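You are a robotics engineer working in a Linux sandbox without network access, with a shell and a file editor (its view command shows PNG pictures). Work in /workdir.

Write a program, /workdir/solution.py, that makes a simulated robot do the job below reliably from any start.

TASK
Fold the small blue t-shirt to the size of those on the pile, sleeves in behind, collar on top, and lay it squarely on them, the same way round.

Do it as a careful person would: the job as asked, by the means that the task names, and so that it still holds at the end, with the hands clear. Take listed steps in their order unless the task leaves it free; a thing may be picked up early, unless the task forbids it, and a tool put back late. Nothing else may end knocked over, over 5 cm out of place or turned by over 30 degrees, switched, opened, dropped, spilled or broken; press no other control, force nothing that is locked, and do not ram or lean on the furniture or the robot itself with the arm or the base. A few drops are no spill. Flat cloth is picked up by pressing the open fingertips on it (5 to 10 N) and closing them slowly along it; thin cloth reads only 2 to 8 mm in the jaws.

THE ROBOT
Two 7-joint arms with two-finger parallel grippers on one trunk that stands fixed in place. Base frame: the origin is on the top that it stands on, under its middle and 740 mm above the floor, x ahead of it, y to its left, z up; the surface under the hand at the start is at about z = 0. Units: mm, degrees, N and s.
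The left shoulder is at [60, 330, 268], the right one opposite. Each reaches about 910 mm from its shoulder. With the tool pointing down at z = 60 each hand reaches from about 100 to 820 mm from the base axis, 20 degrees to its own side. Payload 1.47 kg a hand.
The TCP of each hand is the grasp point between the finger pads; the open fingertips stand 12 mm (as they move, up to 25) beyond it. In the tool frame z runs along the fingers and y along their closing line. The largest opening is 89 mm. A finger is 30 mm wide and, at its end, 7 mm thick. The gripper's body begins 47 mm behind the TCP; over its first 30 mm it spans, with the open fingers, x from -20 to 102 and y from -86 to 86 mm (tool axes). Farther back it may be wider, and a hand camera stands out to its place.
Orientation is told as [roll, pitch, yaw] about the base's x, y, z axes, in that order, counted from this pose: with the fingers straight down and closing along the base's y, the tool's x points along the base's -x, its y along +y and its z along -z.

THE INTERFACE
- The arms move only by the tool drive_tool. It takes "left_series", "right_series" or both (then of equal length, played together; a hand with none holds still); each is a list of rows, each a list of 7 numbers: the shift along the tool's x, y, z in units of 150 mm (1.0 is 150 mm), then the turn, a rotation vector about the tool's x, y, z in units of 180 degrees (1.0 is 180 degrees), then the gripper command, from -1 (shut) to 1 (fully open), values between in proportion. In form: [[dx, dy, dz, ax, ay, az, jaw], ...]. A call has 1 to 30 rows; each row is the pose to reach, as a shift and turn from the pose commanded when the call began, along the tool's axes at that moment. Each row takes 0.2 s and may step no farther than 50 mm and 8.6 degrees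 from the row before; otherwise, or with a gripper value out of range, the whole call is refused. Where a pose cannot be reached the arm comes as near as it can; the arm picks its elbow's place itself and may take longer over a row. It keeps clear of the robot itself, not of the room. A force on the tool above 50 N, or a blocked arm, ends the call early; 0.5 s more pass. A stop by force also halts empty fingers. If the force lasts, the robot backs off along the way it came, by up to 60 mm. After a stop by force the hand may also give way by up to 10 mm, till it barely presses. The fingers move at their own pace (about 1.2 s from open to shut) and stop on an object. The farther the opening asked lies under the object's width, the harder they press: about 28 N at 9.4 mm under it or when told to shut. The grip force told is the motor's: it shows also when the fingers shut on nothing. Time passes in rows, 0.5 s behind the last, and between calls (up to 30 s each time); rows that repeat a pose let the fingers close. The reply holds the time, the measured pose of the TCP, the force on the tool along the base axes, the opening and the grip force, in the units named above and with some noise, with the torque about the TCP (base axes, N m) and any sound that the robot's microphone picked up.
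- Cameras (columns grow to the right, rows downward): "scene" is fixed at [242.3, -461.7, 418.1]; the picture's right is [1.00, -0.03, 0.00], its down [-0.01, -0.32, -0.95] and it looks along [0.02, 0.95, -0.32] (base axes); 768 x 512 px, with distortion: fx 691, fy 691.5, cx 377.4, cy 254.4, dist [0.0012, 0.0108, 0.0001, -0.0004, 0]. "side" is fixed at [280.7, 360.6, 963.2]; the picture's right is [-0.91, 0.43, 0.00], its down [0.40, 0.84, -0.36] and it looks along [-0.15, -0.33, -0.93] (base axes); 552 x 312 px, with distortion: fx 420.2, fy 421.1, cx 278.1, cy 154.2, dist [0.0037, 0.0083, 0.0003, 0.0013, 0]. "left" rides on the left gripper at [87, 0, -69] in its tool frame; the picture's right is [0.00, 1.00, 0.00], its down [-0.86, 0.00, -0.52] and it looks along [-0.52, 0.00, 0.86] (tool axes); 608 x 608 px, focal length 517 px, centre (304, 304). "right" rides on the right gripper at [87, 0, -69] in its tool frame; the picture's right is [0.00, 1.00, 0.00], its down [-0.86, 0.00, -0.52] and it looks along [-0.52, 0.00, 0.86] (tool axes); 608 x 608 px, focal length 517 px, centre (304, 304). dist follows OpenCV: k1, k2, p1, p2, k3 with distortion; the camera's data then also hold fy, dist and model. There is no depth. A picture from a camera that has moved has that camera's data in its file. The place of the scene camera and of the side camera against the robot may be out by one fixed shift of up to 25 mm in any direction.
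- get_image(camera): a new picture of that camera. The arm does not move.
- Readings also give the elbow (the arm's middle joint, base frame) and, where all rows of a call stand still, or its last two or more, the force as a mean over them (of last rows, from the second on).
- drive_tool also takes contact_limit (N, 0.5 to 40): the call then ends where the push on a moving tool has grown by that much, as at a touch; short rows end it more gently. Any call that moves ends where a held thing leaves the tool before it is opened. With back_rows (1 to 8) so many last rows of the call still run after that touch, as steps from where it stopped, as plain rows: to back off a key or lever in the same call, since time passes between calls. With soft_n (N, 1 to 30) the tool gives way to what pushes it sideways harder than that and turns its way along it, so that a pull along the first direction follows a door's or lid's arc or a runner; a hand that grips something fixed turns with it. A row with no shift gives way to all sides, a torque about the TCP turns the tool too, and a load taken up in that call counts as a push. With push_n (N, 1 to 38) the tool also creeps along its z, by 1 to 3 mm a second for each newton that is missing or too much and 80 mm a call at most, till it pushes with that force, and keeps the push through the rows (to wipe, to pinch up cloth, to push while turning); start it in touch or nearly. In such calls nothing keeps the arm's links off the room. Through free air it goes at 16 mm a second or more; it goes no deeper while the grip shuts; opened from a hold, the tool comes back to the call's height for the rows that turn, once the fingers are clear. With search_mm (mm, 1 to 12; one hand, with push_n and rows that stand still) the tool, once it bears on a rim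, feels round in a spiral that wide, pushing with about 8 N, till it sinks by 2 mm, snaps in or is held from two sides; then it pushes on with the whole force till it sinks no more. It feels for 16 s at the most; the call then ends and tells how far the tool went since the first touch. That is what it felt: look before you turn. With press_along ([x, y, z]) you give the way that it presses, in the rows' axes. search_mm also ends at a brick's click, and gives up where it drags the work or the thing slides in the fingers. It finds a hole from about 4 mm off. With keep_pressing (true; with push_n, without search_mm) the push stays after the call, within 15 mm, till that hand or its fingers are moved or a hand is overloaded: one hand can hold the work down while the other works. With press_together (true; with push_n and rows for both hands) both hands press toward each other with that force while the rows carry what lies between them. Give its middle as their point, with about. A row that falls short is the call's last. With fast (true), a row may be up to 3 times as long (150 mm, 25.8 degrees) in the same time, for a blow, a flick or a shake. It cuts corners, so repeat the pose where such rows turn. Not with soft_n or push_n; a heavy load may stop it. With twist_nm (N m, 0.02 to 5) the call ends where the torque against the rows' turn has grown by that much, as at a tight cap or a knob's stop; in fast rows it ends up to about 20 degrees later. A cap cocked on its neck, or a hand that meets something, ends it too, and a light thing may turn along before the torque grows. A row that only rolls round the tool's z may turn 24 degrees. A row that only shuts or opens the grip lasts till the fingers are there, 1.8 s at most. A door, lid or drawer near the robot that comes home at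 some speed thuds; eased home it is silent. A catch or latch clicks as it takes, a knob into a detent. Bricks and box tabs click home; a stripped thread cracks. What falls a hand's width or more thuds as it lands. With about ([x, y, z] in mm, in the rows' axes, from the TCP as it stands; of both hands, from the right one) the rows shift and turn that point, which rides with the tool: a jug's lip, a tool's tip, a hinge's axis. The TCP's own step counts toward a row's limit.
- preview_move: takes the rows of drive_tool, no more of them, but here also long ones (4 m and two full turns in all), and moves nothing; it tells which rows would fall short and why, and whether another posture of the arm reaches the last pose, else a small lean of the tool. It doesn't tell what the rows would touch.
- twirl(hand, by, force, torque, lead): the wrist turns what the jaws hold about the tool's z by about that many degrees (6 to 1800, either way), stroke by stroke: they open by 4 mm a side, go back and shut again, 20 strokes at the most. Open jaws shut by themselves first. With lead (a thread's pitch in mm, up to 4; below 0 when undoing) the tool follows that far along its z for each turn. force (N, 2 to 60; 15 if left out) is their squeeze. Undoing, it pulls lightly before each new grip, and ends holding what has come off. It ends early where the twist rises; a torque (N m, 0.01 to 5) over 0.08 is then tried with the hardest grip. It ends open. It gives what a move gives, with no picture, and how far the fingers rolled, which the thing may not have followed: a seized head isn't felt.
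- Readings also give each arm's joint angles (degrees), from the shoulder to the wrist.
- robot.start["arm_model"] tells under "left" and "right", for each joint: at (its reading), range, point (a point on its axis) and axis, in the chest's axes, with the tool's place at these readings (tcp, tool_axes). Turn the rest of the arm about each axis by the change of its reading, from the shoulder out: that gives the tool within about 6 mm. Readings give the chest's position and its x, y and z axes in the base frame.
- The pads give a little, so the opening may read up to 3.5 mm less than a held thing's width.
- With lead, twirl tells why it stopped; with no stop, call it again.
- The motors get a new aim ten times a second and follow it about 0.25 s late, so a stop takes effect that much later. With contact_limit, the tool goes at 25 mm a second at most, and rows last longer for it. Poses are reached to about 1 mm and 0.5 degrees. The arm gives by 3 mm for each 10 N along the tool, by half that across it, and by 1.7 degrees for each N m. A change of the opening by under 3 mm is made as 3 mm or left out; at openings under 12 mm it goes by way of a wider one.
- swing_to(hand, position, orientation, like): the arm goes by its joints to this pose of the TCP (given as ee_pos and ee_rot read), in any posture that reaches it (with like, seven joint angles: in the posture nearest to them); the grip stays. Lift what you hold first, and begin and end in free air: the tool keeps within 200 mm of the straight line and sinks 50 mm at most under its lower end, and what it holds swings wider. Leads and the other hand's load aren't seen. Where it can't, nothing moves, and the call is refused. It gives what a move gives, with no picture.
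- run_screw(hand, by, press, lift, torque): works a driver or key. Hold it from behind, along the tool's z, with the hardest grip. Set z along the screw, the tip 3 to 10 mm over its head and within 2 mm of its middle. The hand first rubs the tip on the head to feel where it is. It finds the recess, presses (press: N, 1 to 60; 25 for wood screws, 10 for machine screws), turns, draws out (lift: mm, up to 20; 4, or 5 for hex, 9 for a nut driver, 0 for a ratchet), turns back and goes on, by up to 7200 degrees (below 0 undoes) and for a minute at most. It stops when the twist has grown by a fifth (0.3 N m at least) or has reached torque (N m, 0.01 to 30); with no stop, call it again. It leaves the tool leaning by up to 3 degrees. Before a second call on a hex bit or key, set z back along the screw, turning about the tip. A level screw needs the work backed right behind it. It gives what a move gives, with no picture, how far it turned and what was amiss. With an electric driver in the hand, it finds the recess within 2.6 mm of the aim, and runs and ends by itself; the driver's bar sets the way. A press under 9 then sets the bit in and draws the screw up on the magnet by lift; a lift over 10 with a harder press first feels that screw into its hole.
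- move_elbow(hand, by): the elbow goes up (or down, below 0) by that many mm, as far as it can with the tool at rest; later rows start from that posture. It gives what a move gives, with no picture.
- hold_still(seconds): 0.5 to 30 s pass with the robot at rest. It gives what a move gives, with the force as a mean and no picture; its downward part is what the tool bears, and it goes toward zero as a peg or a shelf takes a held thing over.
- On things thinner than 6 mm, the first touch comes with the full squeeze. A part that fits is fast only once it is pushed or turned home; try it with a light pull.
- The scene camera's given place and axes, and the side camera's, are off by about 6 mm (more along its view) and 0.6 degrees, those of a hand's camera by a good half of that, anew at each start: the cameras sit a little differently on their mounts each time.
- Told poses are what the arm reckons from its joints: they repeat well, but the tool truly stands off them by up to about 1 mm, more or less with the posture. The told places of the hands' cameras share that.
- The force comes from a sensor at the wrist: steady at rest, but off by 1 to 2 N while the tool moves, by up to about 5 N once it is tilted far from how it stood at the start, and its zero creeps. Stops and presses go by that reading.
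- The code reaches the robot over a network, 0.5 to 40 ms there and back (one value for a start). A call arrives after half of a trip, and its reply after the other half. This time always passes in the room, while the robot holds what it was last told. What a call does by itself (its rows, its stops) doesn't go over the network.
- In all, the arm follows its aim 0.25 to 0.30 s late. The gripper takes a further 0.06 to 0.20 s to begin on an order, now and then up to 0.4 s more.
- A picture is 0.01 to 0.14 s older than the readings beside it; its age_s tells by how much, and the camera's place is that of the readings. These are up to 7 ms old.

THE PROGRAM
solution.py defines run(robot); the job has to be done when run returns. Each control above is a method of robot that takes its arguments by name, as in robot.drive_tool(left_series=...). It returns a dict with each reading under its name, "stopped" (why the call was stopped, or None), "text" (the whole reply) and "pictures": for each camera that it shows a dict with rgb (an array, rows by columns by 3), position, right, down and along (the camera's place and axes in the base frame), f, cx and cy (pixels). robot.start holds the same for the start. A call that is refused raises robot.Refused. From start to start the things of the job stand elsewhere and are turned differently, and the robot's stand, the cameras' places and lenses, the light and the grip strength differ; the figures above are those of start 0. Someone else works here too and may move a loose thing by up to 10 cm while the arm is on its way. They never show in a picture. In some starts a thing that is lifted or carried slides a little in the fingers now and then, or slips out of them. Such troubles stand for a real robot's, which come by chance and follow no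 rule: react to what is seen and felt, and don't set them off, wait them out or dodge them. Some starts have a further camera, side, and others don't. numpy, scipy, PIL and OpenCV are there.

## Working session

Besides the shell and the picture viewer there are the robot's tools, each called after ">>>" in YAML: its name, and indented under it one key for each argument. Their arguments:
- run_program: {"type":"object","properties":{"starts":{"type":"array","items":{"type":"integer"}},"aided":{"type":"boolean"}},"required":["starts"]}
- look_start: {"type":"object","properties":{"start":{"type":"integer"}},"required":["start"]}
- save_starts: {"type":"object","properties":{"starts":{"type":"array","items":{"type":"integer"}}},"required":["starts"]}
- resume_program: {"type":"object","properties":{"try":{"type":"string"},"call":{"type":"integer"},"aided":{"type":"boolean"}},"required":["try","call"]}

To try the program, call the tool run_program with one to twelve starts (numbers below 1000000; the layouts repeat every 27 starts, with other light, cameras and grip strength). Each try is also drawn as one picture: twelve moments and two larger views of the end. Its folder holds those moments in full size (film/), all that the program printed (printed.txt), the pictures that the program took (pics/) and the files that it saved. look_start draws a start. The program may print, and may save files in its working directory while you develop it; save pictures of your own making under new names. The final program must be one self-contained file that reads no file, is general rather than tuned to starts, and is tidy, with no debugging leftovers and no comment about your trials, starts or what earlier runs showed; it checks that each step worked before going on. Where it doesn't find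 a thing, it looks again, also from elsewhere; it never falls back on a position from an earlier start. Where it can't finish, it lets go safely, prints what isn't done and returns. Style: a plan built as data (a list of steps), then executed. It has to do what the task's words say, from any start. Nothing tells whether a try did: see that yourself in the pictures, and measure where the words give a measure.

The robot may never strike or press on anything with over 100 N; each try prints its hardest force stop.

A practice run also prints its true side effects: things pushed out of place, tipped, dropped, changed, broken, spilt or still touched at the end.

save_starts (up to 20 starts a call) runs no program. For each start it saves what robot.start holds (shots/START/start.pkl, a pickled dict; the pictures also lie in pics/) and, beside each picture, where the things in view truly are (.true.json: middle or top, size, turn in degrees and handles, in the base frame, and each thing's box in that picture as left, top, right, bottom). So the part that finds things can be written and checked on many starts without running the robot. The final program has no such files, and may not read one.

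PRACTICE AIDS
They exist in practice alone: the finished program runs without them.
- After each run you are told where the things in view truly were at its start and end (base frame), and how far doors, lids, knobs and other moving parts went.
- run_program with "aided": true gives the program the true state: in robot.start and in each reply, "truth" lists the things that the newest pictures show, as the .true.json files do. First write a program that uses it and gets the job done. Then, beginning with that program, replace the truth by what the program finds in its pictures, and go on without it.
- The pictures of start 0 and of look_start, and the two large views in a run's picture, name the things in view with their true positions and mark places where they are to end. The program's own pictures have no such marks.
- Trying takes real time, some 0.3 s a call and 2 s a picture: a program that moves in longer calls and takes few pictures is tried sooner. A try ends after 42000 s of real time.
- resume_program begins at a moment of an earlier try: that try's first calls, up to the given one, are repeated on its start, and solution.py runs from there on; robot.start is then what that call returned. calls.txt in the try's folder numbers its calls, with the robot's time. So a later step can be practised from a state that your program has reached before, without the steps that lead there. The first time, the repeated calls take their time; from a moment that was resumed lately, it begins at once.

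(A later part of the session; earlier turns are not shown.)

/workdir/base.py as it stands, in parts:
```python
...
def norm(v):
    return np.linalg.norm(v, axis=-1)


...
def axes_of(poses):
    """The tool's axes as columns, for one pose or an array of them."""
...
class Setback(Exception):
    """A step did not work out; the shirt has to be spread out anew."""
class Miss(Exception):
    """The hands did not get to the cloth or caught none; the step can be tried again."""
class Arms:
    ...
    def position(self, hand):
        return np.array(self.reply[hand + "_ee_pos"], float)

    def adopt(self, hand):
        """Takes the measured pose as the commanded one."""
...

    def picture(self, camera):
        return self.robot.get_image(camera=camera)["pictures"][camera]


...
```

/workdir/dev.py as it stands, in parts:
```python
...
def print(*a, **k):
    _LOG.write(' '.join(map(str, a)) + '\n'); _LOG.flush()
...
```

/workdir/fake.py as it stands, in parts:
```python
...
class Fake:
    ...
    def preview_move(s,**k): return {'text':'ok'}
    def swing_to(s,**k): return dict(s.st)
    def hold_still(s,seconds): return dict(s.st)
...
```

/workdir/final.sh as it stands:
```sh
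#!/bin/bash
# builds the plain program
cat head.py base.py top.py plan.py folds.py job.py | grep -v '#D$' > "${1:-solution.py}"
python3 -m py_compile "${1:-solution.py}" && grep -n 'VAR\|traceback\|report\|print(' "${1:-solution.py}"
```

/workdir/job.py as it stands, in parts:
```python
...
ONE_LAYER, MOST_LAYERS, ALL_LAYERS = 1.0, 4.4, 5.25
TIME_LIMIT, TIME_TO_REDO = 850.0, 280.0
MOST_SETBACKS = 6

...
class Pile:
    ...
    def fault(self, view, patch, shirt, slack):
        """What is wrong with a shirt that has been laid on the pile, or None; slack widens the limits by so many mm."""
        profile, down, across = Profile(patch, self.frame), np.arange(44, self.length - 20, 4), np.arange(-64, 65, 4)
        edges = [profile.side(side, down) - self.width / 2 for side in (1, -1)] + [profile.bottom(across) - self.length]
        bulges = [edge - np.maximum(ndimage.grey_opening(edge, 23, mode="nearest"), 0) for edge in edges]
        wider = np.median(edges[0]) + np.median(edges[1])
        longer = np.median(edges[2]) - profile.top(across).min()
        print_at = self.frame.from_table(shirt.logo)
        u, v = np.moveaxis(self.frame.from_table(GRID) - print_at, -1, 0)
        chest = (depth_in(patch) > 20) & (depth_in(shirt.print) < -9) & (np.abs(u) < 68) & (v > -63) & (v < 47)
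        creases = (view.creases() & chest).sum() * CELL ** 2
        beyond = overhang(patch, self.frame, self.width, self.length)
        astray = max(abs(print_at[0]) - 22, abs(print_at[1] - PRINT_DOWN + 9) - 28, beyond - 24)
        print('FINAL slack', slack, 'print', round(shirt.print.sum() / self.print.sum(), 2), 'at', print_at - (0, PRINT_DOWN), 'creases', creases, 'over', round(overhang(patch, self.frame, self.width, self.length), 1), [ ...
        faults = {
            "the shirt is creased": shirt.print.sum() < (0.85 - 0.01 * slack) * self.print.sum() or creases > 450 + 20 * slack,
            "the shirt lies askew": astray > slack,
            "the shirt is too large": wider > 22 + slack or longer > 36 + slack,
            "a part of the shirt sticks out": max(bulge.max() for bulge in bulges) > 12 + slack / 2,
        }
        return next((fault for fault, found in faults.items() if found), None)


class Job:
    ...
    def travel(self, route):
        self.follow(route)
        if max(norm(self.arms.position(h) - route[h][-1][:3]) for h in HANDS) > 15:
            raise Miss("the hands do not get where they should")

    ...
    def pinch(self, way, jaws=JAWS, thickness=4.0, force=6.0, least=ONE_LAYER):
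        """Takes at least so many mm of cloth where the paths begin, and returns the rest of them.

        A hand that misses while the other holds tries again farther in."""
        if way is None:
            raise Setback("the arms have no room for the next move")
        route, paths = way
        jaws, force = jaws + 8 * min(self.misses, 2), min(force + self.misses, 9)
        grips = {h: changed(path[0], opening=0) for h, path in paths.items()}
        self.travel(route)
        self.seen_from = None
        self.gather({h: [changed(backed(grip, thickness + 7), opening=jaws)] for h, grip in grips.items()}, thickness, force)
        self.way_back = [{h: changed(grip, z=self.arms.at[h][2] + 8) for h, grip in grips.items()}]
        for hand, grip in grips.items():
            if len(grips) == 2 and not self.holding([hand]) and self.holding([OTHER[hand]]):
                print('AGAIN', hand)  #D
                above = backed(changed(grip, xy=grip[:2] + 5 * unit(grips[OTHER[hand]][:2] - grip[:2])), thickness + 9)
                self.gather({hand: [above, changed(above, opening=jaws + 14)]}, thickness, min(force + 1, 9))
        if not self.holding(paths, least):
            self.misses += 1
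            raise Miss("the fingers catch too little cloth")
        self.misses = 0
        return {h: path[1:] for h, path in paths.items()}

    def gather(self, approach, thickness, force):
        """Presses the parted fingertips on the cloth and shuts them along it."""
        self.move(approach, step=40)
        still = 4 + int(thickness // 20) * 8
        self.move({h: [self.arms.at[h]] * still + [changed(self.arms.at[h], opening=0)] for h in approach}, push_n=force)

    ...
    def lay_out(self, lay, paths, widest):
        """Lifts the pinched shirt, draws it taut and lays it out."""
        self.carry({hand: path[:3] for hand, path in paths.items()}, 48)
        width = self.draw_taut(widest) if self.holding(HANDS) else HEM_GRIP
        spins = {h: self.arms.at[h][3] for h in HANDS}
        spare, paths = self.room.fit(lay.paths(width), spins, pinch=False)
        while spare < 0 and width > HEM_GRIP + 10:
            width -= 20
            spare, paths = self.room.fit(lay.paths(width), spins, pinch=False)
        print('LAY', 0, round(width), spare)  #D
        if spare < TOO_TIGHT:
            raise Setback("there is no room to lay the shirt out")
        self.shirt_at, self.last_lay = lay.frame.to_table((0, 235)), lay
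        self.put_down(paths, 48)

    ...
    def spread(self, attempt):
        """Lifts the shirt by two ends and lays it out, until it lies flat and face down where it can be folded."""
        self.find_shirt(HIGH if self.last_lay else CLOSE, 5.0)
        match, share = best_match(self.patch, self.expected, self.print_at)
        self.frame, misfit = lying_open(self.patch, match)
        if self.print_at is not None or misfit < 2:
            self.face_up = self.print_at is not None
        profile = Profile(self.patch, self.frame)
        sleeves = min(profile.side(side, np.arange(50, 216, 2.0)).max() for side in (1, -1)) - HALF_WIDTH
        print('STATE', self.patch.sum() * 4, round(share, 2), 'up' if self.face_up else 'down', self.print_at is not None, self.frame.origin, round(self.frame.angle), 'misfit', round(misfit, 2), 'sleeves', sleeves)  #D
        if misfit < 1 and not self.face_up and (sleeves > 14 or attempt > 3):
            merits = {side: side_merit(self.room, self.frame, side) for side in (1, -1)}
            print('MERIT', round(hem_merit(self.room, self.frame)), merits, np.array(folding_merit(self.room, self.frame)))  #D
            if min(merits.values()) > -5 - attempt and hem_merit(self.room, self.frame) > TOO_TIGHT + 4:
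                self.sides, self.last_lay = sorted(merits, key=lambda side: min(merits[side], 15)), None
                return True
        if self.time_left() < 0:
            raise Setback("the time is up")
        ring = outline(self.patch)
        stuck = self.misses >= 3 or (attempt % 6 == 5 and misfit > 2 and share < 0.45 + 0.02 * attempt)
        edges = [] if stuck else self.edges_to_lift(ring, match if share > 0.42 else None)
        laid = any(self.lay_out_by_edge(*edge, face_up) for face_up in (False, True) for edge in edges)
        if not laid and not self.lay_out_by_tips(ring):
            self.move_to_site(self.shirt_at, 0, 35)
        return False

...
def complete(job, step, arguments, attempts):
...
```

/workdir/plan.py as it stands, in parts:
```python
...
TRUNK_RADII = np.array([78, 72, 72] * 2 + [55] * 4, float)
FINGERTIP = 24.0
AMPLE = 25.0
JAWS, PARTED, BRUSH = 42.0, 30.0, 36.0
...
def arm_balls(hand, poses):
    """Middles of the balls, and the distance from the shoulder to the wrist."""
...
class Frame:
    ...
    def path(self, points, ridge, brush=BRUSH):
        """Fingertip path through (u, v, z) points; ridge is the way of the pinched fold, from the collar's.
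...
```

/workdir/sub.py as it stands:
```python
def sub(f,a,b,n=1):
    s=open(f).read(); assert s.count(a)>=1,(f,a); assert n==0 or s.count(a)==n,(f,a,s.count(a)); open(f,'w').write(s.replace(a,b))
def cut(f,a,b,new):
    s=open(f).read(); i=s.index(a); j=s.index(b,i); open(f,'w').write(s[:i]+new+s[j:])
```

```bash
cd /workdir && cat tmp/exp27.py | tail -50; cat top.py; cat tmp/cre.py | head -40
```

```text
    ("turn the folded shirt round", Job.turn_round, (), 4),
    ("lay the shirt on the pile", Job.stack, (), 6),
    ("draw it into place", Job.settle, (), 3),
]
BEGIN_AGAIN = 1


def complete(job, step, arguments, attempts):
    for attempt in range(attempts):
        try:
            if step(job, attempt, *arguments):
                return
        except Miss as miss:
            print(f"Trying again: {miss}.")
            job.let_go()
    raise Setback("it does not work out")



def from_log(xy,rot,jaws):
    turn = Rotation.from_euler("xyz", rot, degrees=True).as_matrix(); z = (turn @ TOOL_DOWN)[:, 2]
    lean = unit(z[:2]) * np.degrees(np.arccos(np.clip(-z[2], -1, 1)))
    return pose(xy,0,wrap(rot[2]+180),lean,jaws)
CASES=[(from_log((185,22),(0,-6,-99),50),from_log((170,-91),(0,4,83),50)),(from_log((165,111),(1,9,-82),42),from_log((201,6),(0,-13,110),42)),
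 (from_log((208,116),(0,4,-88),42),from_log((210,-12),(0,-3,92),42)),(from_log((206,99),(0,1.4,-75.6),42),from_log((234,-9),(0,-6.7,107.3),42))]
VARIANT={351:0,369:1,346:0,383:1,323:0,357:1}
def run(robot):
    A=Arms(robot); V=VARIANT[int(robot.start["truth"][0]["centre"][0])]; print("V",V)
    def show(tag,t0,P):
        r=A.reply; f=lambda v:"["+" ".join("%.0f"%x for x in v)+"]"
        d=max(norm(A.position(h)[:2]-P[h][:2]) for h in HANDS)
        print(tag,"%.1f"%(r["time_s"]-t0),(r["stopped"] or "")[15:70],"d%.0f"%d,*[f(r[h+"_ee_pos"])+f(r[h+"_ee_rot"][:2])+f(r[h+"_joint angles"][1:]) for h in HANDS],*[l for l in r["text"].split("\n") if "leant" in l])
        return d
    def go(tag,p,P,**k):
        t=A.reply["time_s"]; A.go(p,**k); return show(tag,t,P)
    A.go({h: changed(at, xy=PARKED[h][:2] + [90, 0], z=420, spin=0.6 * at[3]) for h, at in A.at.items()},**BRISKLY)
    for case in CASES:
        P=dict(zip(HANDS,case))
        A.go(PARKED,**BRISKLY)
        for k in HANDS: A.straighten(k)
        A.go({"left":eye([411,60,HIGH],0,0)},**BRISKLY)
        z0={h:24+15*abs(axes_of(p)[2,0])-24*(1+axes_of(p)[2,2]) for h,p in P.items()}
        A.go({h:changed(p,z=135) for h,p in P.items()},**BRISKLY)
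        if V==1:
            for h in HANDS: A.reply=robot.move_elbow(hand=h,by=150)
        go("a",{h:changed(backed(changed(p,z=z0[h]),17)) for h,p in P.items()},P,step=40)
        for i in range(2):
            if go(" p",{h:[A.at[h]]*2 for h in HANDS},P,push_n=8)>8: break
        else: go(" c",{h:[changed(A.at[h],opening=0)] for h in HANDS},P,push_n=8)
        A.go({h: changed(P[h], z=200, opening=42) for h in HANDS})


# The table is mapped in square cells; rows run along x and columns along y.

CELL = 2.0
GRID_ORIGIN = np.array([-100.0, -900.0])
GRID_SHAPE = (500, 900)


def cells(xy):
    """Map pixels (column, row) of places on the table."""
    return ((np.asarray(xy, float) - GRID_ORIGIN) / CELL)[..., ::-1]


def places(pixels):
    return np.asarray(pixels, float)[..., ::-1] * CELL + GRID_ORIGIN


GRID = places(np.dstack(np.indices(GRID_SHAPE)[::-1]))


def sample(grid, xy):
    where = np.moveaxis(cells(xy)[..., ::-1], -1, 0)
    return ndimage.map_coordinates(grid, where.reshape(2, -1), order=1, mode="nearest").reshape(where.shape[1:])


def filled(polygon):
    mask = np.zeros(GRID_SHAPE, np.uint8)
    cv2.fillPoly(mask, [np.round(cells(polygon) * 8).astype(np.int32)], 1, shift=3)
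    return mask.astype(bool)


def depth_in(mask):
    """Distance to the mask's edge, below zero outside of it."""
    inside, outside = (cv2.distanceTransform(m.astype(np.uint8), cv2.DIST_L2, 5) for m in (mask, ~mask))
    return np.where(mask, inside - 0.5, 0.5 - outside) * CELL


def patches(mask, least):
    """The connected parts of at least that area, largest first."""
    labels, _ = ndimage.label(mask)
    areas = np.bincount(labels.ravel())[1:] * CELL ** 2
    return [labels == i + 1 for i in np.argsort(-areas) if areas[i] >= least]


class View:
    """A picture as a map of the plane at height z."""

    def __init__(self, picture, z):
        self.picture = picture
        self.eye = np.asarray(picture["position"], float)
        uv = np.clip(project(picture, np.dstack([GRID, np.full(GRID_SHAPE, z)])), -50, 700).astype(np.float32)
        clear = cv2.erode((~FINGERS).astype(np.uint8), disc(2), borderValue=0)
        self.rgb = cv2.remap(picture["rgb"], uv, None, cv2.INTER_LINEAR, borderMode=cv2.BORDER_REPLICATE)
        self.seen = cv2.remap(clear, uv, None, cv2.INTER_NEAREST).astype(bool)
        blue, self.bright = blueness(self.rgb, 0.6)
        wood = blue[self.seen & (blue < -0.08)]
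        self.blue = blue - (np.median(wood) if len(wood) else -0.25)
        self.cloth = self.find_cloth()

    def find_cloth(self):
        bluish = (self.blue > 0.25) & (self.bright > 8) & self.seen
        labels, count = ndimage.label(cv2.morphologyEx(bluish.astype(np.uint8), cv2.MORPH_OPEN, disc(1)))
        index = np.arange(count + 1)
        dyed = ndimage.sum(self.blue > 0.37, labels, index) > np.maximum(150, 0.4 * np.bincount(labels.ravel()))
        dyed[0] = False
        return ndimage.binary_fill_holes(dyed[labels])

    def logo(self, patch):
        """Where the pale print shows on a patch of cloth."""
        inner = depth_in(patch) > 5
        if not inner.any():
            return inner
        pale = (self.bright > 1.3 * np.median(self.bright[patch])) & (self.blue < 0.7 * np.median(self.blue[patch]))
        return cv2.morphologyEx((inner & pale).astype(np.uint8), cv2.MORPH_OPEN, disc(1)).astype(bool)

    def whole(self, patch):
        return not (cv2.dilate(patch.astype(np.uint8), disc(2)).astype(bool) & ~self.seen).any()

    def edges(self):
        shade = np.log(cv2.GaussianBlur(self.rgb.astype(np.float32), (0, 0), 1.3) + 10)
        slope = np.hypot(*np.gradient(shade, axis=(0, 1))).max(2)
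        return slope > 0.06

    def creases(self):
        shade = np.log(cv2.GaussianBlur(self.rgb.sum(2).astype(np.float32), (0, 0), 1.2) + 20)
        return np.hypot(*np.gradient(shade)) > 0.05


def outline(mask, spacing=3.0):
    """Evenly spaced points round the largest patch, counter-clockwise."""
    contours = cv2.findContours(mask.astype(np.uint8), cv2.RETR_EXTERNAL, cv2.CHAIN_APPROX_NONE)[0]
    contour = places(max(contours, key=cv2.contourArea)[:, 0])
    return resample(ndimage.gaussian_filter1d(contour, 1.0, axis=0, mode="wrap"), spacing)


def resample(polygon, spacing):
    if cv2.contourArea(polygon.astype(np.float32), oriented=True) < 0:
        polygon = polygon[::-1]
    ring = np.vstack([polygon, polygon[:1]])
    run = np.r_[0, np.cumsum(np.linalg.norm(np.diff(ring, axis=0), axis=1))]
    at = np.linspace(0, run[-1], int(run[-1] / spacing), endpoint=False)
    return np.stack([np.interp(at, run, ring[:, 0]), np.interp(at, run, ring[:, 1])], 1)


def tips(ring, arm=11, widest=135):
    """The outline's outward corners, sharpest first: (place, inward direction, angle)."""
    a, b = np.roll(ring, arm, 0) - ring, np.roll(ring, -arm, 0) - ring
    angle = np.degrees(np.arctan2(b[:, 0] * a[:, 1] - b[:, 1] * a[:, 0], (a * b).sum(1))) % 360
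    sharp = (angle == ndimage.minimum_filter1d(angle, 2 * arm - 3, mode="wrap")) & (angle < widest)
    found = [(ring[i], unit(unit(a[i]) + unit(b[i])), angle[i]) for i in np.flatnonzero(sharp)]
    return sorted(found, key=lambda tip: tip[2])


def merged(views, layers):
    """Takes each cell from the view that sees it most squarely."""
    distance = [np.where(v.seen, np.linalg.norm(GRID - v.eye[:2], axis=2), 1e6) for v in views]
    return np.choose(np.argmin(distance, axis=0), layers) & (np.min(distance, axis=0) < 1e6)


def bare_top(views, cloth):
    """The table top that lies open round the cloth, and under it.

    Thin marks on it are grain or shadows, which are broadest next to the trunk."""
    blocked = merged(views, [v.edges() for v in views]) | ~np.any([v.seen for v in views], axis=0)
    blocked &= depth_in(np.any([v.cloth for v in views], axis=0)) < -35
    wide = depth_in(~blocked) > 30
    labels, _ = ndimage.label(wide)
    depth = depth_in(labels == np.bincount(labels[cloth & wide]).argmax())
    return (depth_in(depth > -38) > 8) | ((depth_in(depth > -58) > 28) & (norm(GRID) < 220))
import sys; sys.path.insert(0,'/workdir')
import solution as S
from plain import *
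L=[]
def metrics(P,ref,xy):
    v=S.View(P,ref.height+25); f=S.patches(v.cloth,6000); p=min(f,key=lambda p: norm(S.GRID[p]-xy).min()); q=S.Pile(v,p,ref.height+25)
    if q.logo is None: return None
    u,w=np.moveaxis(ref.frame.from_table(S.GRID)-ref.frame.from_table(q.logo),-1,0)
    base=(S.depth_in(p)>20)&(S.depth_in(q.print)<-9)&(np.abs(u)<68)&(w>-63); c=v.creases()
    return [int((c&base&(w<b)).sum()*4) for b in(47,20)]+[round(q.print.sum()/ref.print.sum(),2)]
def ref_of(P,xy,z=58.):
    v=S.View(P,z); p=min(S.patches(v.cloth,6000),key=lambda p: norm(S.GRID[p]-xy).min()); return S.Pile(v,p,z)
for d in sorted(glob.glob('/workdir/runs/02[0-3]_start*')):
    l=[x for x in open(d+'/log.txt') if x.startswith('PILE')][0]; m=re.findall(r'-?[\d.]+',l); xy=np.array([float(m[0]),float(m[1])])
    ref=ref_of(pickle.load(open(sorted(glob.glob(d+'/v_*find_pile_*'))[0],'rb')),xy)
    for f in sorted(glob.glob(d+'/v_*settle_[lr]*')+glob.glob(d+'/v_*check_pile_[lr]*')):
        P=pickle.load(open(f,'rb')); m=metrics(P,ref,xy)
        if m: L.append((m,d.split('start')[1]+' '+f.split('/')[-1][2:5],crop(P,xy,(135,120),1,80,ref.frame.angle)))
for st,ns in {167:'172',168:'162',169:'172 419',170:'198',172:'180 401',173:'201 509',174:'350',175:'173 365',176:'169',178:'372 584',191:'150',193:'319 511'}.items():
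    ps={P['name'][:3]:P for P in pics('024',st)}; xy=np.array(PILES[st][:2],float); ref=ref_of(ps.get('009'),xy)
    for n in ns.split(): L.append((metrics(ps[n],ref,xy),f'{st} {n}',crop(ps[n],xy,(135,120),1,80,ref.frame.angle)))
L.sort(key=lambda e:-e[0][0]); ims=[]
for m,n,im in L[:32]: cv2.putText(im,n,(2,12),0,0.45,(255,0,0),1); cv2.putText(im,str(m),(2,264),0,0.5,(255,0,0),2); ims.append(im)
print(len(L)); grid(ims,8)
```

```bash
cd /workdir && for f in runs/02[0-3]_start*/log.txt; do awk -v f=$f '/^STATE/{s=$NF; n++} /^STEP draw the sleeves/{ if (s+0<=25) print f, "attempts", n, "sleeves", s; n=0}' $f; done; echo; for f in runs/02[0-3]_start*/log.txt; do awk -v f=$f '/^STATE/{ for(i=1;i<=NF;i++) if($i=="misfit") m=$(i+1); if (m<1 && $4=="down" && $NF<=14) print f, $0}' $f; done; echo; grep -h "" runs/024_start*/printed.txt | grep -i "could not\|trying\|not done" | sort | uniq -c | sort -rn
```

```text
runs/020_start112/log.txt attempts 5 sleeves 6.0
runs/020_start112/log.txt attempts 4 sleeves 18.0
runs/020_start121/log.txt attempts 3 sleeves 16.0
runs/021_start135/log.txt attempts 6 sleeves 22.0
runs/021_start140/log.txt attempts 3 sleeves 16.0
runs/023_start159/log.txt attempts 3 sleeves 18.0
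runs/023_start162/log.txt attempts 16 sleeves 22.0
runs/023_start165/log.txt attempts 6 sleeves 24.0

runs/020_start112/log.txt STATE 120608 0.47 down False [652.2 -46.7] -4 misfit 0.85 sleeves 6.0
runs/020_start112/log.txt STATE 124108 0.5 down False [ 609.  -110.1] -11 misfit 0.84 sleeves 12.0
runs/020_start112/log.txt STATE 135112 0.6 down False [573.8 -88.3] -9 misfit 0.97 sleeves 10.0
runs/023_start160/log.txt STATE 126328 0.54 down False [ 616.3 -121.9] -15 misfit 0.54 sleeves 8.0
runs/023_start162/log.txt STATE 127844 0.58 down False [517.6  43.3] -54 misfit 0.4 sleeves 8.0
runs/023_start162/log.txt STATE 120632 0.53 down False [328.1 445.1] 115 misfit 0.96 sleeves 2.0
runs/023_start555/log.txt STATE 120220 0.45 down False [485.9 173.2] 19 misfit 0.99 sleeves 10.0

      7 Trying again: the fingers catch too little cloth.
      5 Trying again: the hands do not get where they should.
      5 Could not draw it into place: the shirt is creased.
      3 Could not fold the hem up: the folded shirt is out of shape.
      2 Could not spread the shirt out face down: there is no room to lay the shirt out.
      1 Not done: spread the shirt out face down; draw the sleeves out; fold one side and its sleeve in; fold the other side and its sleeve in; fold the hem up; turn the folded shirt round; lay the shirt on the pile; draw it into place.
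      1 Not done: draw it into place.
      1 Could not spread the shirt out face down: the time is up.
      1 Could not fold the hem up: stopped in row 1 (left hand): the force on the tool passed its limit at 90 N (the readings are from after the stop) (hand on the other arm); the commanded pose is now the measured one.
      1 Could not draw it into place: the shirt lies askew.
      1 Could not draw it into place: the shirt is too large.
      1 Could not draw it into place: a part of the shirt sticks out.
```

```bash
cd /workdir && cat tmp/dr2.py | head -40; cat tmp/dr.py | head -40; nproc; free -g | head -2
```

```text
import sys,glob,re; sys.path.insert(0,'/workdir')
exec(open('/workdir/old13/solution.py').read())
np.set_printoptions(precision=0,suppress=True,linewidth=200)
pat=re.compile(r'([lr]):\[(\S+) (\S+) (\S+)\] \[(\S+) (\S+) (\S+)\] F\[(\S+), (\S+), (\S+)\] o(\S+)')
rows=[]
for f in sorted(glob.glob('/workdir/runs/01[4-9]*/log.txt')+glob.glob('/workdir/runs/02*/log.txt')):
    L=open(f).read().split('\n'); calls=[]; step=''
    for l in L:
        if l.startswith('STEP'): step=l[5:18]
        if l.startswith('#') and ' n=' in l: calls.append([step,l,float(re.search(r't=([\d.]+)',l)[1]),{m[0]:np.array(m[1:],float) for m in pat.findall(l)},None])
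        if ' q [' in l and calls: calls[-1][4]=dict(zip('lr',[np.array(x.split(),float) for x in re.findall(r'\[(.*?)\]',l.split(' q ')[1])]))
    for a,b in zip(calls,calls[1:]):
        if not re.search(r'(gather|pinch) n=(5|13)\b',b[1]) : continue
        for k,h in(('l','left'),('r','right')):
            if k in a[3] and k in b[3] and b[3][k][9]<15 and a[3][k][9]>30 and a[3][k][2]<70:
                p,q=a[3][k],b[3][k]; R=Rotation.from_euler('xyz',p[3:6],degrees=True).as_matrix()@TOOL_DOWN; z=R[:,2]
                d=q[:3]-p[:3]; side=d-z*(d@z)
                w=p[:3]-247*z-BASES[h]; w=w-76*unit(w-z*(w@z)); out=unit(p[:2]-BASES[h][:2])
                rows.append(dict(d=norm(side),run=f.split('/')[3],n=b[1].split()[0],step=b[0],h=h,p=p[:2],span=norm(w),rad=norm(p[:2]-BASES[h][:2]),dt=b[2]-a[2],qa=a[4] and a[4][k],qb=b[4] and b[4][k],o=q[9]))
import pickle; pickle.dump(rows,open('/workdir/tmp/dr.pkl','wb'))
S=[r for r in rows if r['span']<232 and r['qa'] is not None and 'hem' in r['step']]
for r in sorted(S,key=lambda r:r['span']): print(f"{r['d']:5.1f}",r['run'],r['n'],r['h'][0],r['p'],f"span {r['span']:.0f} dt {r['dt']:.1f}",r['qa'],r['qb']-r['qa'],r['o'])
H=[r for r in rows if 'hem' in r['step']]; print(np.histogram([r['span'] for r in H],[0,170,180,190,200,210,220,230,250,300,700]))
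import sys,glob,re; sys.path.insert(0,'/workdir')
exec(open('/workdir/old13/solution.py').read())
pat=re.compile(r'([lr]):\[(\S+) (\S+) (\S+)\] \[(\S+) (\S+) (\S+)\] F\[(\S+), (\S+), (\S+)\] o(\S+)')
rows=[]
for f in sorted(glob.glob('/workdir/runs/01[5-9]*/log.txt')+glob.glob('/workdir/runs/02*/log.txt')):
    L=open(f).read().split('\n'); calls=[]; step=''
    for l in L:
        if l.startswith('STEP'): step=l[5:18]
        if l.startswith('#') and ' n=' in l: calls.append((step,l,float(re.search(r't=([\d.]+)',l)[1]),{m[0]:np.array(m[1:],float) for m in pat.findall(l)}))
    for a,b in zip(calls,calls[1:]):
        if not re.search(r'(gather|pinch) n=(5|13)\b',b[1]) : continue
        for k,h in(('l','left'),('r','right')):
            if k in a[3] and k in b[3] and b[3][k][9]<15 and a[3][k][9]>30 and a[3][k][2]<70:
                p,q=a[3][k],b[3][k]; R=Rotation.from_euler('xyz',p[3:6],degrees=True).as_matrix()@TOOL_DOWN; z=R[:,2]
                d=q[:3]-p[:3]; side=d-z*(d@z)
                w=p[:3]-247*z-BASES[h]; w=w-76*unit(w-z*(w@z)); out=unit(p[:2]-BASES[h][:2])
                rows.append((norm(side),f.split('/')[3],b[1].split()[0],b[0],h,p[:2],norm(w),norm(p[:2]-BASES[h][:2]),side[:2]@out,b[2]-a[2],q[8],q[9]))
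print(len(rows))
for r in sorted(rows,key=lambda r:-r[0])[:28]: print(f'{r[0]:5.1f}',*r[1:6],f'span {r[6]:.0f} rad {r[7]:.0f} outward {r[8]:.1f} dt {r[9]:.1f} Fz {r[10]} o {r[11]}')
A=np.array([(r[0],r[6],r[9]) for r in rows])
for lo,hi in zip((0,180,200,220,240,270,300,400),(180,200,220,240,270,300,400,700)):
    m=(A[:,1]>=lo)&(A[:,1]<hi); print(lo,hi,m.sum(),np.percentile(A[m,0],[50,90,100]).round(1) if m.any() else '')
2
               total        used        free      shared  buff/cache   available
Mem:               3           0           3           0           0           3
```

```bash
cd /workdir && python3 tmp/dr.py 2>&1 | cut -c1-200
```

```text
2099
 70.9 019_start106 #76 fold the hem  right [170. -91.] span 205 rad 263 outward 70.1 dt 4.1 Fz -2.0 o 2.4
 47.2 022_start151 #64 fold the hem  left [165. 111.] span 206 rad 243 outward 45.9 dt 3.8 Fz -2.6 o 2.3
 29.8 019_start106 #76 fold the hem  left [185.  22.] span 235 rad 332 outward 10.4 dt 4.1 Fz -1.8 o 2.4
 29.1 016_start0 #92 fold the hem  left [178. 202.] span 164 rad 174 outward 27.1 dt 3.5 Fz 1.8 o 1.6
 17.7 022_start151 #64 fold the hem  right [201.   6.] span 251 rad 364 outward -7.6 dt 3.8 Fz -0.9 o 2.3
 15.8 018_start68 #64 fold the hem  left [208. 116.] span 200 rad 260 outward 15.7 dt 3.6 Fz 8.7 o 0.0
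 13.6 022_start151 #75 fold the hem  left [149. 105.] span 209 rad 242 outward 13.0 dt 3.3 Fz 10.5 o 0.0
 13.5 020_start108 #14 spread the sh left [271. 254.] span 199 rad 224 outward 13.2 dt 6.4 Fz 6.7 o 6.0
 12.4 021_start141 #14 spread the sh left [249. 156.] span 203 rad 257 outward 12.3 dt 3.8 Fz 5.7 o 4.8
 11.2 022_start149 #14 spread the sh left [311. 291.] span 205 rad 254 outward 11.0 dt 6.3 Fz 5.7 o 4.8
 10.4 016_start12 #62 fold the hem  right [159. -78.] span 198 rad 271 outward 10.3 dt 3.0 Fz 7.5 o 2.4
 10.0 015_start22 #14 spread the sh left [294. 184.] span 201 rad 276 outward 10.0 dt 6.4 Fz 5.4 o 4.4
  9.2 016_start0 #92 fold the hem  right [181.  92.] span 289 rad 439 outward -4.5 dt 3.5 Fz -0.4 o 0.0
  8.9 019_start103 #14 spread the sh left [294. 182.] span 202 rad 277 outward 8.9 dt 6.4 Fz 6.4 o 5.4
  7.9 021_start143 #66 fold the hem  left [171.  56.] span 206 rad 296 outward 7.9 dt 3.2 Fz 13.5 o 0.0
  7.1 019_start84 #60 fold the hem  left [214. 117.] span 204 rad 263 outward 7.0 dt 2.7 Fz 6.6 o 2.4
  6.4 016_start0 #81 fold the hem  left [176. 204.] span 160 rad 171 outward 6.0 dt 2.4 Fz -2.7 o 0.0
  5.7 023_start162 #124 spread the sh right [583. 230.] span 599 rad 766 outward 3.8 dt 6.4 Fz 5.9 o 6.4
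  5.4 019_start93 #68 fold the hem  right [138. -69.] span 197 rad 272 outward 5.4 dt 2.8 Fz 8.6 o 2.3
  5.2 023_start164 #68 fold the hem  right [174. -67.] span 208 rad 287 outward 5.2 dt 3.2 Fz 7.9 o 2.9
  4.6 015_start11 #69 fold the hem  right [270. 428.] span 610 rad 787 outward 4.1 dt 2.7 Fz 7.4 o 2.5
  4.6 018_start57 #69 fold the hem  left [185. 124.] span 195 rad 241 outward 4.4 dt 2.8 Fz 7.0 o 2.9
  4.4 021_start146 #73 fold the hem  right [294. 423.] span 610 rad 789 outward 3.2 dt 2.7 Fz 7.2 o 4.7
  4.4 020_start119 #134 spread the sh right [581. 228.] span 606 rad 763 outward 4.0 dt 3.8 Fz 6.5 o 3.5
  4.3 020_start110 #91 lay the shirt left [655.  45.] span 491 rad 660 outward 3.8 dt 3.2 Fz 7.7 o 5.1
  4.3 019_start103 #55 spread the sh right [ 178. -135.] span 201 rad 228 outward 4.2 dt 2.9 Fz 4.5 o 2.7
  4.3 019_start93 #57 fold the hem  right [149. -60.] span 205 rad 284 outward 4.2 dt 3.0 Fz 7.8 o 2.3
  4.3 019_start106 #66 fold the hem  right [178. -94.] span 202 rad 264 outward 4.3 dt 2.9 Fz 6.7 o 2.4
0 180 84 [ 1.4  2.5 29.1]
180 200 57 [ 1.3  2.8 13.5]
200 220 183 [ 1.4  3.1 70.9]
220 240 67 [ 1.4  2.2 29.8]
240 270 115 [ 1.4  2.2 17.7]
270 300 113 [1.4 2.2 9.2]
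300 400 484 [1.4 2.2 4.2]
400 700 996 [1.4 2.5 5.7]
```

```bash
cd /workdir && cat > tmp/ed14.py <<'EOF'
import sys; sys.path.insert(0,'/workdir')
from sub import *
sub('job.py','(v > -63) & (v < 47)','(v > -63) & (v < 20)')
sub('job.py','''TIME_LIMIT, TIME_TO_REDO = 850.0, 280.0
MOST_SETBACKS = 6''','''TIME_LIMIT, TIME_TO_REDO = 1100.0, 280.0
MOST_SETBACKS = 8''')
sub('base.py','''    def picture(self, camera):''','''    def raise_elbow(self, hand):
        try:
            self.reply = self.robot.move_elbow(hand=hand, by=150)
        except self.robot.Refused:
            print('ELBOW refused')  #D
            return
        if self.reply["stopped"] or norm(self.at[hand][:3] - self.position(hand)) > 8:
            self.adopt(hand)

    def picture(self, camera):''')
sub('job.py','''        self.travel(route)
        self.seen_from = None
''','''        self.travel(route)
        self.right_elbows(grips)
        self.seen_from = None
''')
sub('job.py','''        for hand, grip in grips.items():
            if len(grips) == 2 and not''','''        if any(norm(np.cross(self.arms.position(h) - grip[:3], axes_of(grip)[:, 2])) > 18 for h, grip in grips.items()):
            raise Miss("a hand has strayed from its place")
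        for hand, grip in grips.items():
            if len(grips) == 2 and not''')
sub('job.py','''            self.misses += 1
            raise Miss("the fingers catch''','''            raise Miss("the fingers catch''')
sub('job.py','''    def gather(self, approach''','''    def right_elbows(self, grips):
        """A tightly folded arm with its elbow swung aside is forced off its place as it presses down, so that elbow goes up."""
        for hand, grip in grips.items():
            upright = arm_balls(hand, self.arms.at[hand])[0][ELBOW]
            if arm_balls(hand, grip)[1] < TIGHTLY_FOLDED and norm(self.arms.reply[hand + "_elbow"] - upright) > 80:
                print('ELBOW', hand, round(arm_balls(hand, grip)[1]), round(norm(self.arms.reply[hand + "_elbow"] - upright)))  #D
                self.arms.raise_elbow(hand)

    def gather(self, approach''')
sub('plan.py','''FINGERTIP = 24.0
''','''ELBOW, TIGHTLY_FOLDED = 5, 260.0
FINGERTIP = 24.0
''')
sub('job.py','''            raise Setback("there is no room to lay the shirt out")''','''            self.misses = 2
            raise Miss("there is no room to lay the shirt out")''')
sub('job.py','(sleeves > 14 or attempt > 3)','(sleeves > 14 or attempt > 6)')
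sub('job.py','''def complete(job, step, arguments, attempts):
''','''def complete(job, step, arguments, attempts):
    job.misses = 0
''')
sub('job.py','''            print(f"Trying again: {miss}.")
''','''            print(f"Trying again: {miss}.")
            job.misses += 1
''')
sub('fake.py','''    def swing_to(s''','''    def move_elbow(s,**k): s.st['stopped']=None; return dict(s.st)
    def swing_to(s''')
EOF
python3 tmp/ed14.py && diff job.py old13/job.py; grep -n "elbow" runs/026_start17/calls.txt | head; sed -n 1,12p runs/027_start17/calls.txt | cut -c1-200
```

```text
10,11c10,11
< TIME_LIMIT, TIME_TO_REDO = 1100.0, 280.0
< MOST_SETBACKS = 8
---
> TIME_LIMIT, TIME_TO_REDO = 850.0, 280.0
> MOST_SETBACKS = 6
55c55
<         chest = (depth_in(patch) > 20) & (depth_in(shirt.print) < -9) & (np.abs(u) < 68) & (v > -63) & (v < 20)
---
>         chest = (depth_in(patch) > 20) & (depth_in(shirt.print) < -9) & (np.abs(u) < 68) & (v > -63) & (v < 47)
156d155
<         self.right_elbows(grips)
160,161d158
<         if any(norm(np.cross(self.arms.position(h) - grip[:3], axes_of(grip)[:, 2])) > 18 for h, grip in grips.items()):
<             raise Miss("a hand has strayed from its place")
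167a165
>             self.misses += 1
172,179d169
<     def right_elbows(self, grips):
<         """A tightly folded arm with its elbow swung aside is forced off its place as it presses down, so that elbow goes up."""
<         for hand, grip in grips.items():
<             upright = arm_balls(hand, self.arms.at[hand])[0][ELBOW]
<             if arm_balls(hand, grip)[1] < TIGHTLY_FOLDED and norm(self.arms.reply[hand + "_elbow"] - upright) > 80:
<                 print('ELBOW', hand, round(arm_balls(hand, grip)[1]), round(norm(self.arms.reply[hand + "_elbow"] - upright)))  #D
<                 self.arms.raise_elbow(hand)
< 
413,414c403
<             self.misses = 2
<             raise Miss("there is no room to lay the shirt out")
---
>             raise Setback("there is no room to lay the shirt out")
477c466
<         if misfit < 1 and not self.face_up and (sleeves > 14 or attempt > 6):
---
>         if misfit < 1 and not self.face_up and (sleeves > 14 or attempt > 3):
659d647
<     job.misses = 0
667d654
<             job.misses += 1
7:7 10.9 s move_elbow
15:15 25.5 s move_elbow
23:23 39.2 s move_elbow
31:31 51.7 s move_elbow
1 1.4 s drive_tool
2 3.0 s drive_tool
3 4.5 s swing_to
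4 5.7 s swing_to
5 6.8 s drive_tool
6 9.2 s drive_tool
7 10.9 s move_elbow
8 12.2 s move_elbow
9 13.4 s drive_tool
10 14.3 s drive_tool
11 15.3 s drive_tool
12 16.9 s drive_tool
```

```bash
cd /workdir && ./mk.sh base.py top.py plan.py folds.py job.py var.py && (timeout 500 python3 tmp/t5.py 15 17 25 & timeout 500 python3 tmp/t5.py 0 19 4; wait) 2>&1 | cut -c1-330; grep -h "ELBOW\|MISS\|CRASH" tmp/log{15,17,25,0,19,4}.txt | sort | uniq -c
```

```text
15 cpu 103 sim 146 F:-4 L:-6.64 F:-4 L:-6.73 F:-3 F:12 F:-5 F:22 F:5 F:5 F:5 F:slack ['SITE [492.3 152.3] 16 [  4.4 -10.3  11.3  -3.4]']
17 cpu 83 sim 148 F:8 L:7.75 F:8 L:7.75 F:25 F:25 F:25 F:25 F:5 F:5 F:5 F:slack ['SITE [662.8  34.8] 9 [15.8 19.3 25.  25. ]']
25 cpu 76 sim 147 F:10 L:11.25 F:10 L:11.25 F:18 F:18 F:23 F:25 F:2 F:2 F:2 F:slack ['SITE [ 608.1 -116.2] -16 [18.4 17.6 19.8 20. ]']
0 cpu 110 sim 156 F:-14 L:-14.3 F:-14 L:-13.3 N:-91 N:-93 N:-91 N:-93 F:14 F:22 F:6 F:-4 F:18 F:5 F:5 F:5 F:slack ['SITE [615.5 275.3] -5 [ -5.9 -10.3  -2.5  25. ]']
19 cpu 90 sim 149 F:8 L:7.75 F:8 L:7.75 F:25 F:25 F:20 F:25 F:5 F:5 F:5 F:slack ['SITE [637.8 -16.7] -10 [15.8 15.  25.  25. ]']
4 cpu 67 sim 146 F:10 L:11.15 F:10 L:11.25 F:21 F:25 F:22 F:25 F:-14 F:-14 F:-13 F:slack ['SITE [ 608.1 -118.9] -16 [18.5 16.8 23.1 25. ]']
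      1 ELBOW left 144 156
      1 ELBOW left 176 121
      1 ELBOW left 181 83
      1 ELBOW left 185 131
      1 ELBOW left 202 216
      1 ELBOW left 208 215
      1 ELBOW left 211 202
      1 ELBOW left 216 192
      1 ELBOW left 245 144
      1 ELBOW right 167 99
      1 ELBOW right 203 196
      1 ELBOW right 204 181
      1 ELBOW right 205 97
      1 ELBOW right 221 133
     12 MISS the fingers catch too little cloth
```

```bash
cd /workdir && ./final.sh && mkdir -p old14 && cp head.py base.py top.py plan.py folds.py job.py solution.py old14/ && wc -l solution.py && python3 -m pyflakes solution.py 2>&1 | head; awk 'length>135' solution.py | head; grep -n "#" solution.py | head -20; python3 - <<'EOF'
import re,ast
s=open('/workdir/solution.py').read()
names=set(re.findall(r'def (\w+)',s))|set(re.findall(r'\b([A-Z][A-Z_]+)\b',s))
print([n for n in names if len(re.findall(r'\b'+n+r'\b',s))<2])
EOF
```

```text
1580:            print(f"Trying again: {miss}.")
1594:            print(f"Could not {name}: {trouble}.")
1599:                print(f"The hands could not be parked: {more}.")
1601:                print("Not done: " + "; ".join(entry[0] for entry in PLAN[at:]) + ".")
1604:    print("The shirt lies folded on the pile.")
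1604 solution.py
python3.13: No module named pyflakes
54:# A pose is [x, y, z, spin, lean x, lean y, opening]: spin is the heading of the hand's camera
55:# side, lean the angle from straight down times the way that the fingers point.
251:# The table is mapped in square cells; rows run along x and columns along y.
381:# An arm is a chain of balls: column, upper arm, forearm, wrist, gripper, camera and fingers.
590:# The shirt lying flat, as (u, v) points from the middle of its collar round one side to the hem.
607:# How far the shirt may be drawn forward before its hem is folded up, and how much room that has to gain.
1020:    # Moving
1189:    # Looking
1279:    # Spreading out
1354:    # The steps: each looks, and tells that it is done or else makes one more attempt
1557:# What to do, by which step with which arguments, and how many attempts it is given.
['RETR_EXTERNAL', 'CHAIN_APPROX_NONE', 'MORPH_CLOSE', 'MORPH_ELLIPSE', 'BORDER_REPLICATE', 'INTER_NEAREST', 'INTER_LINEAR']
```

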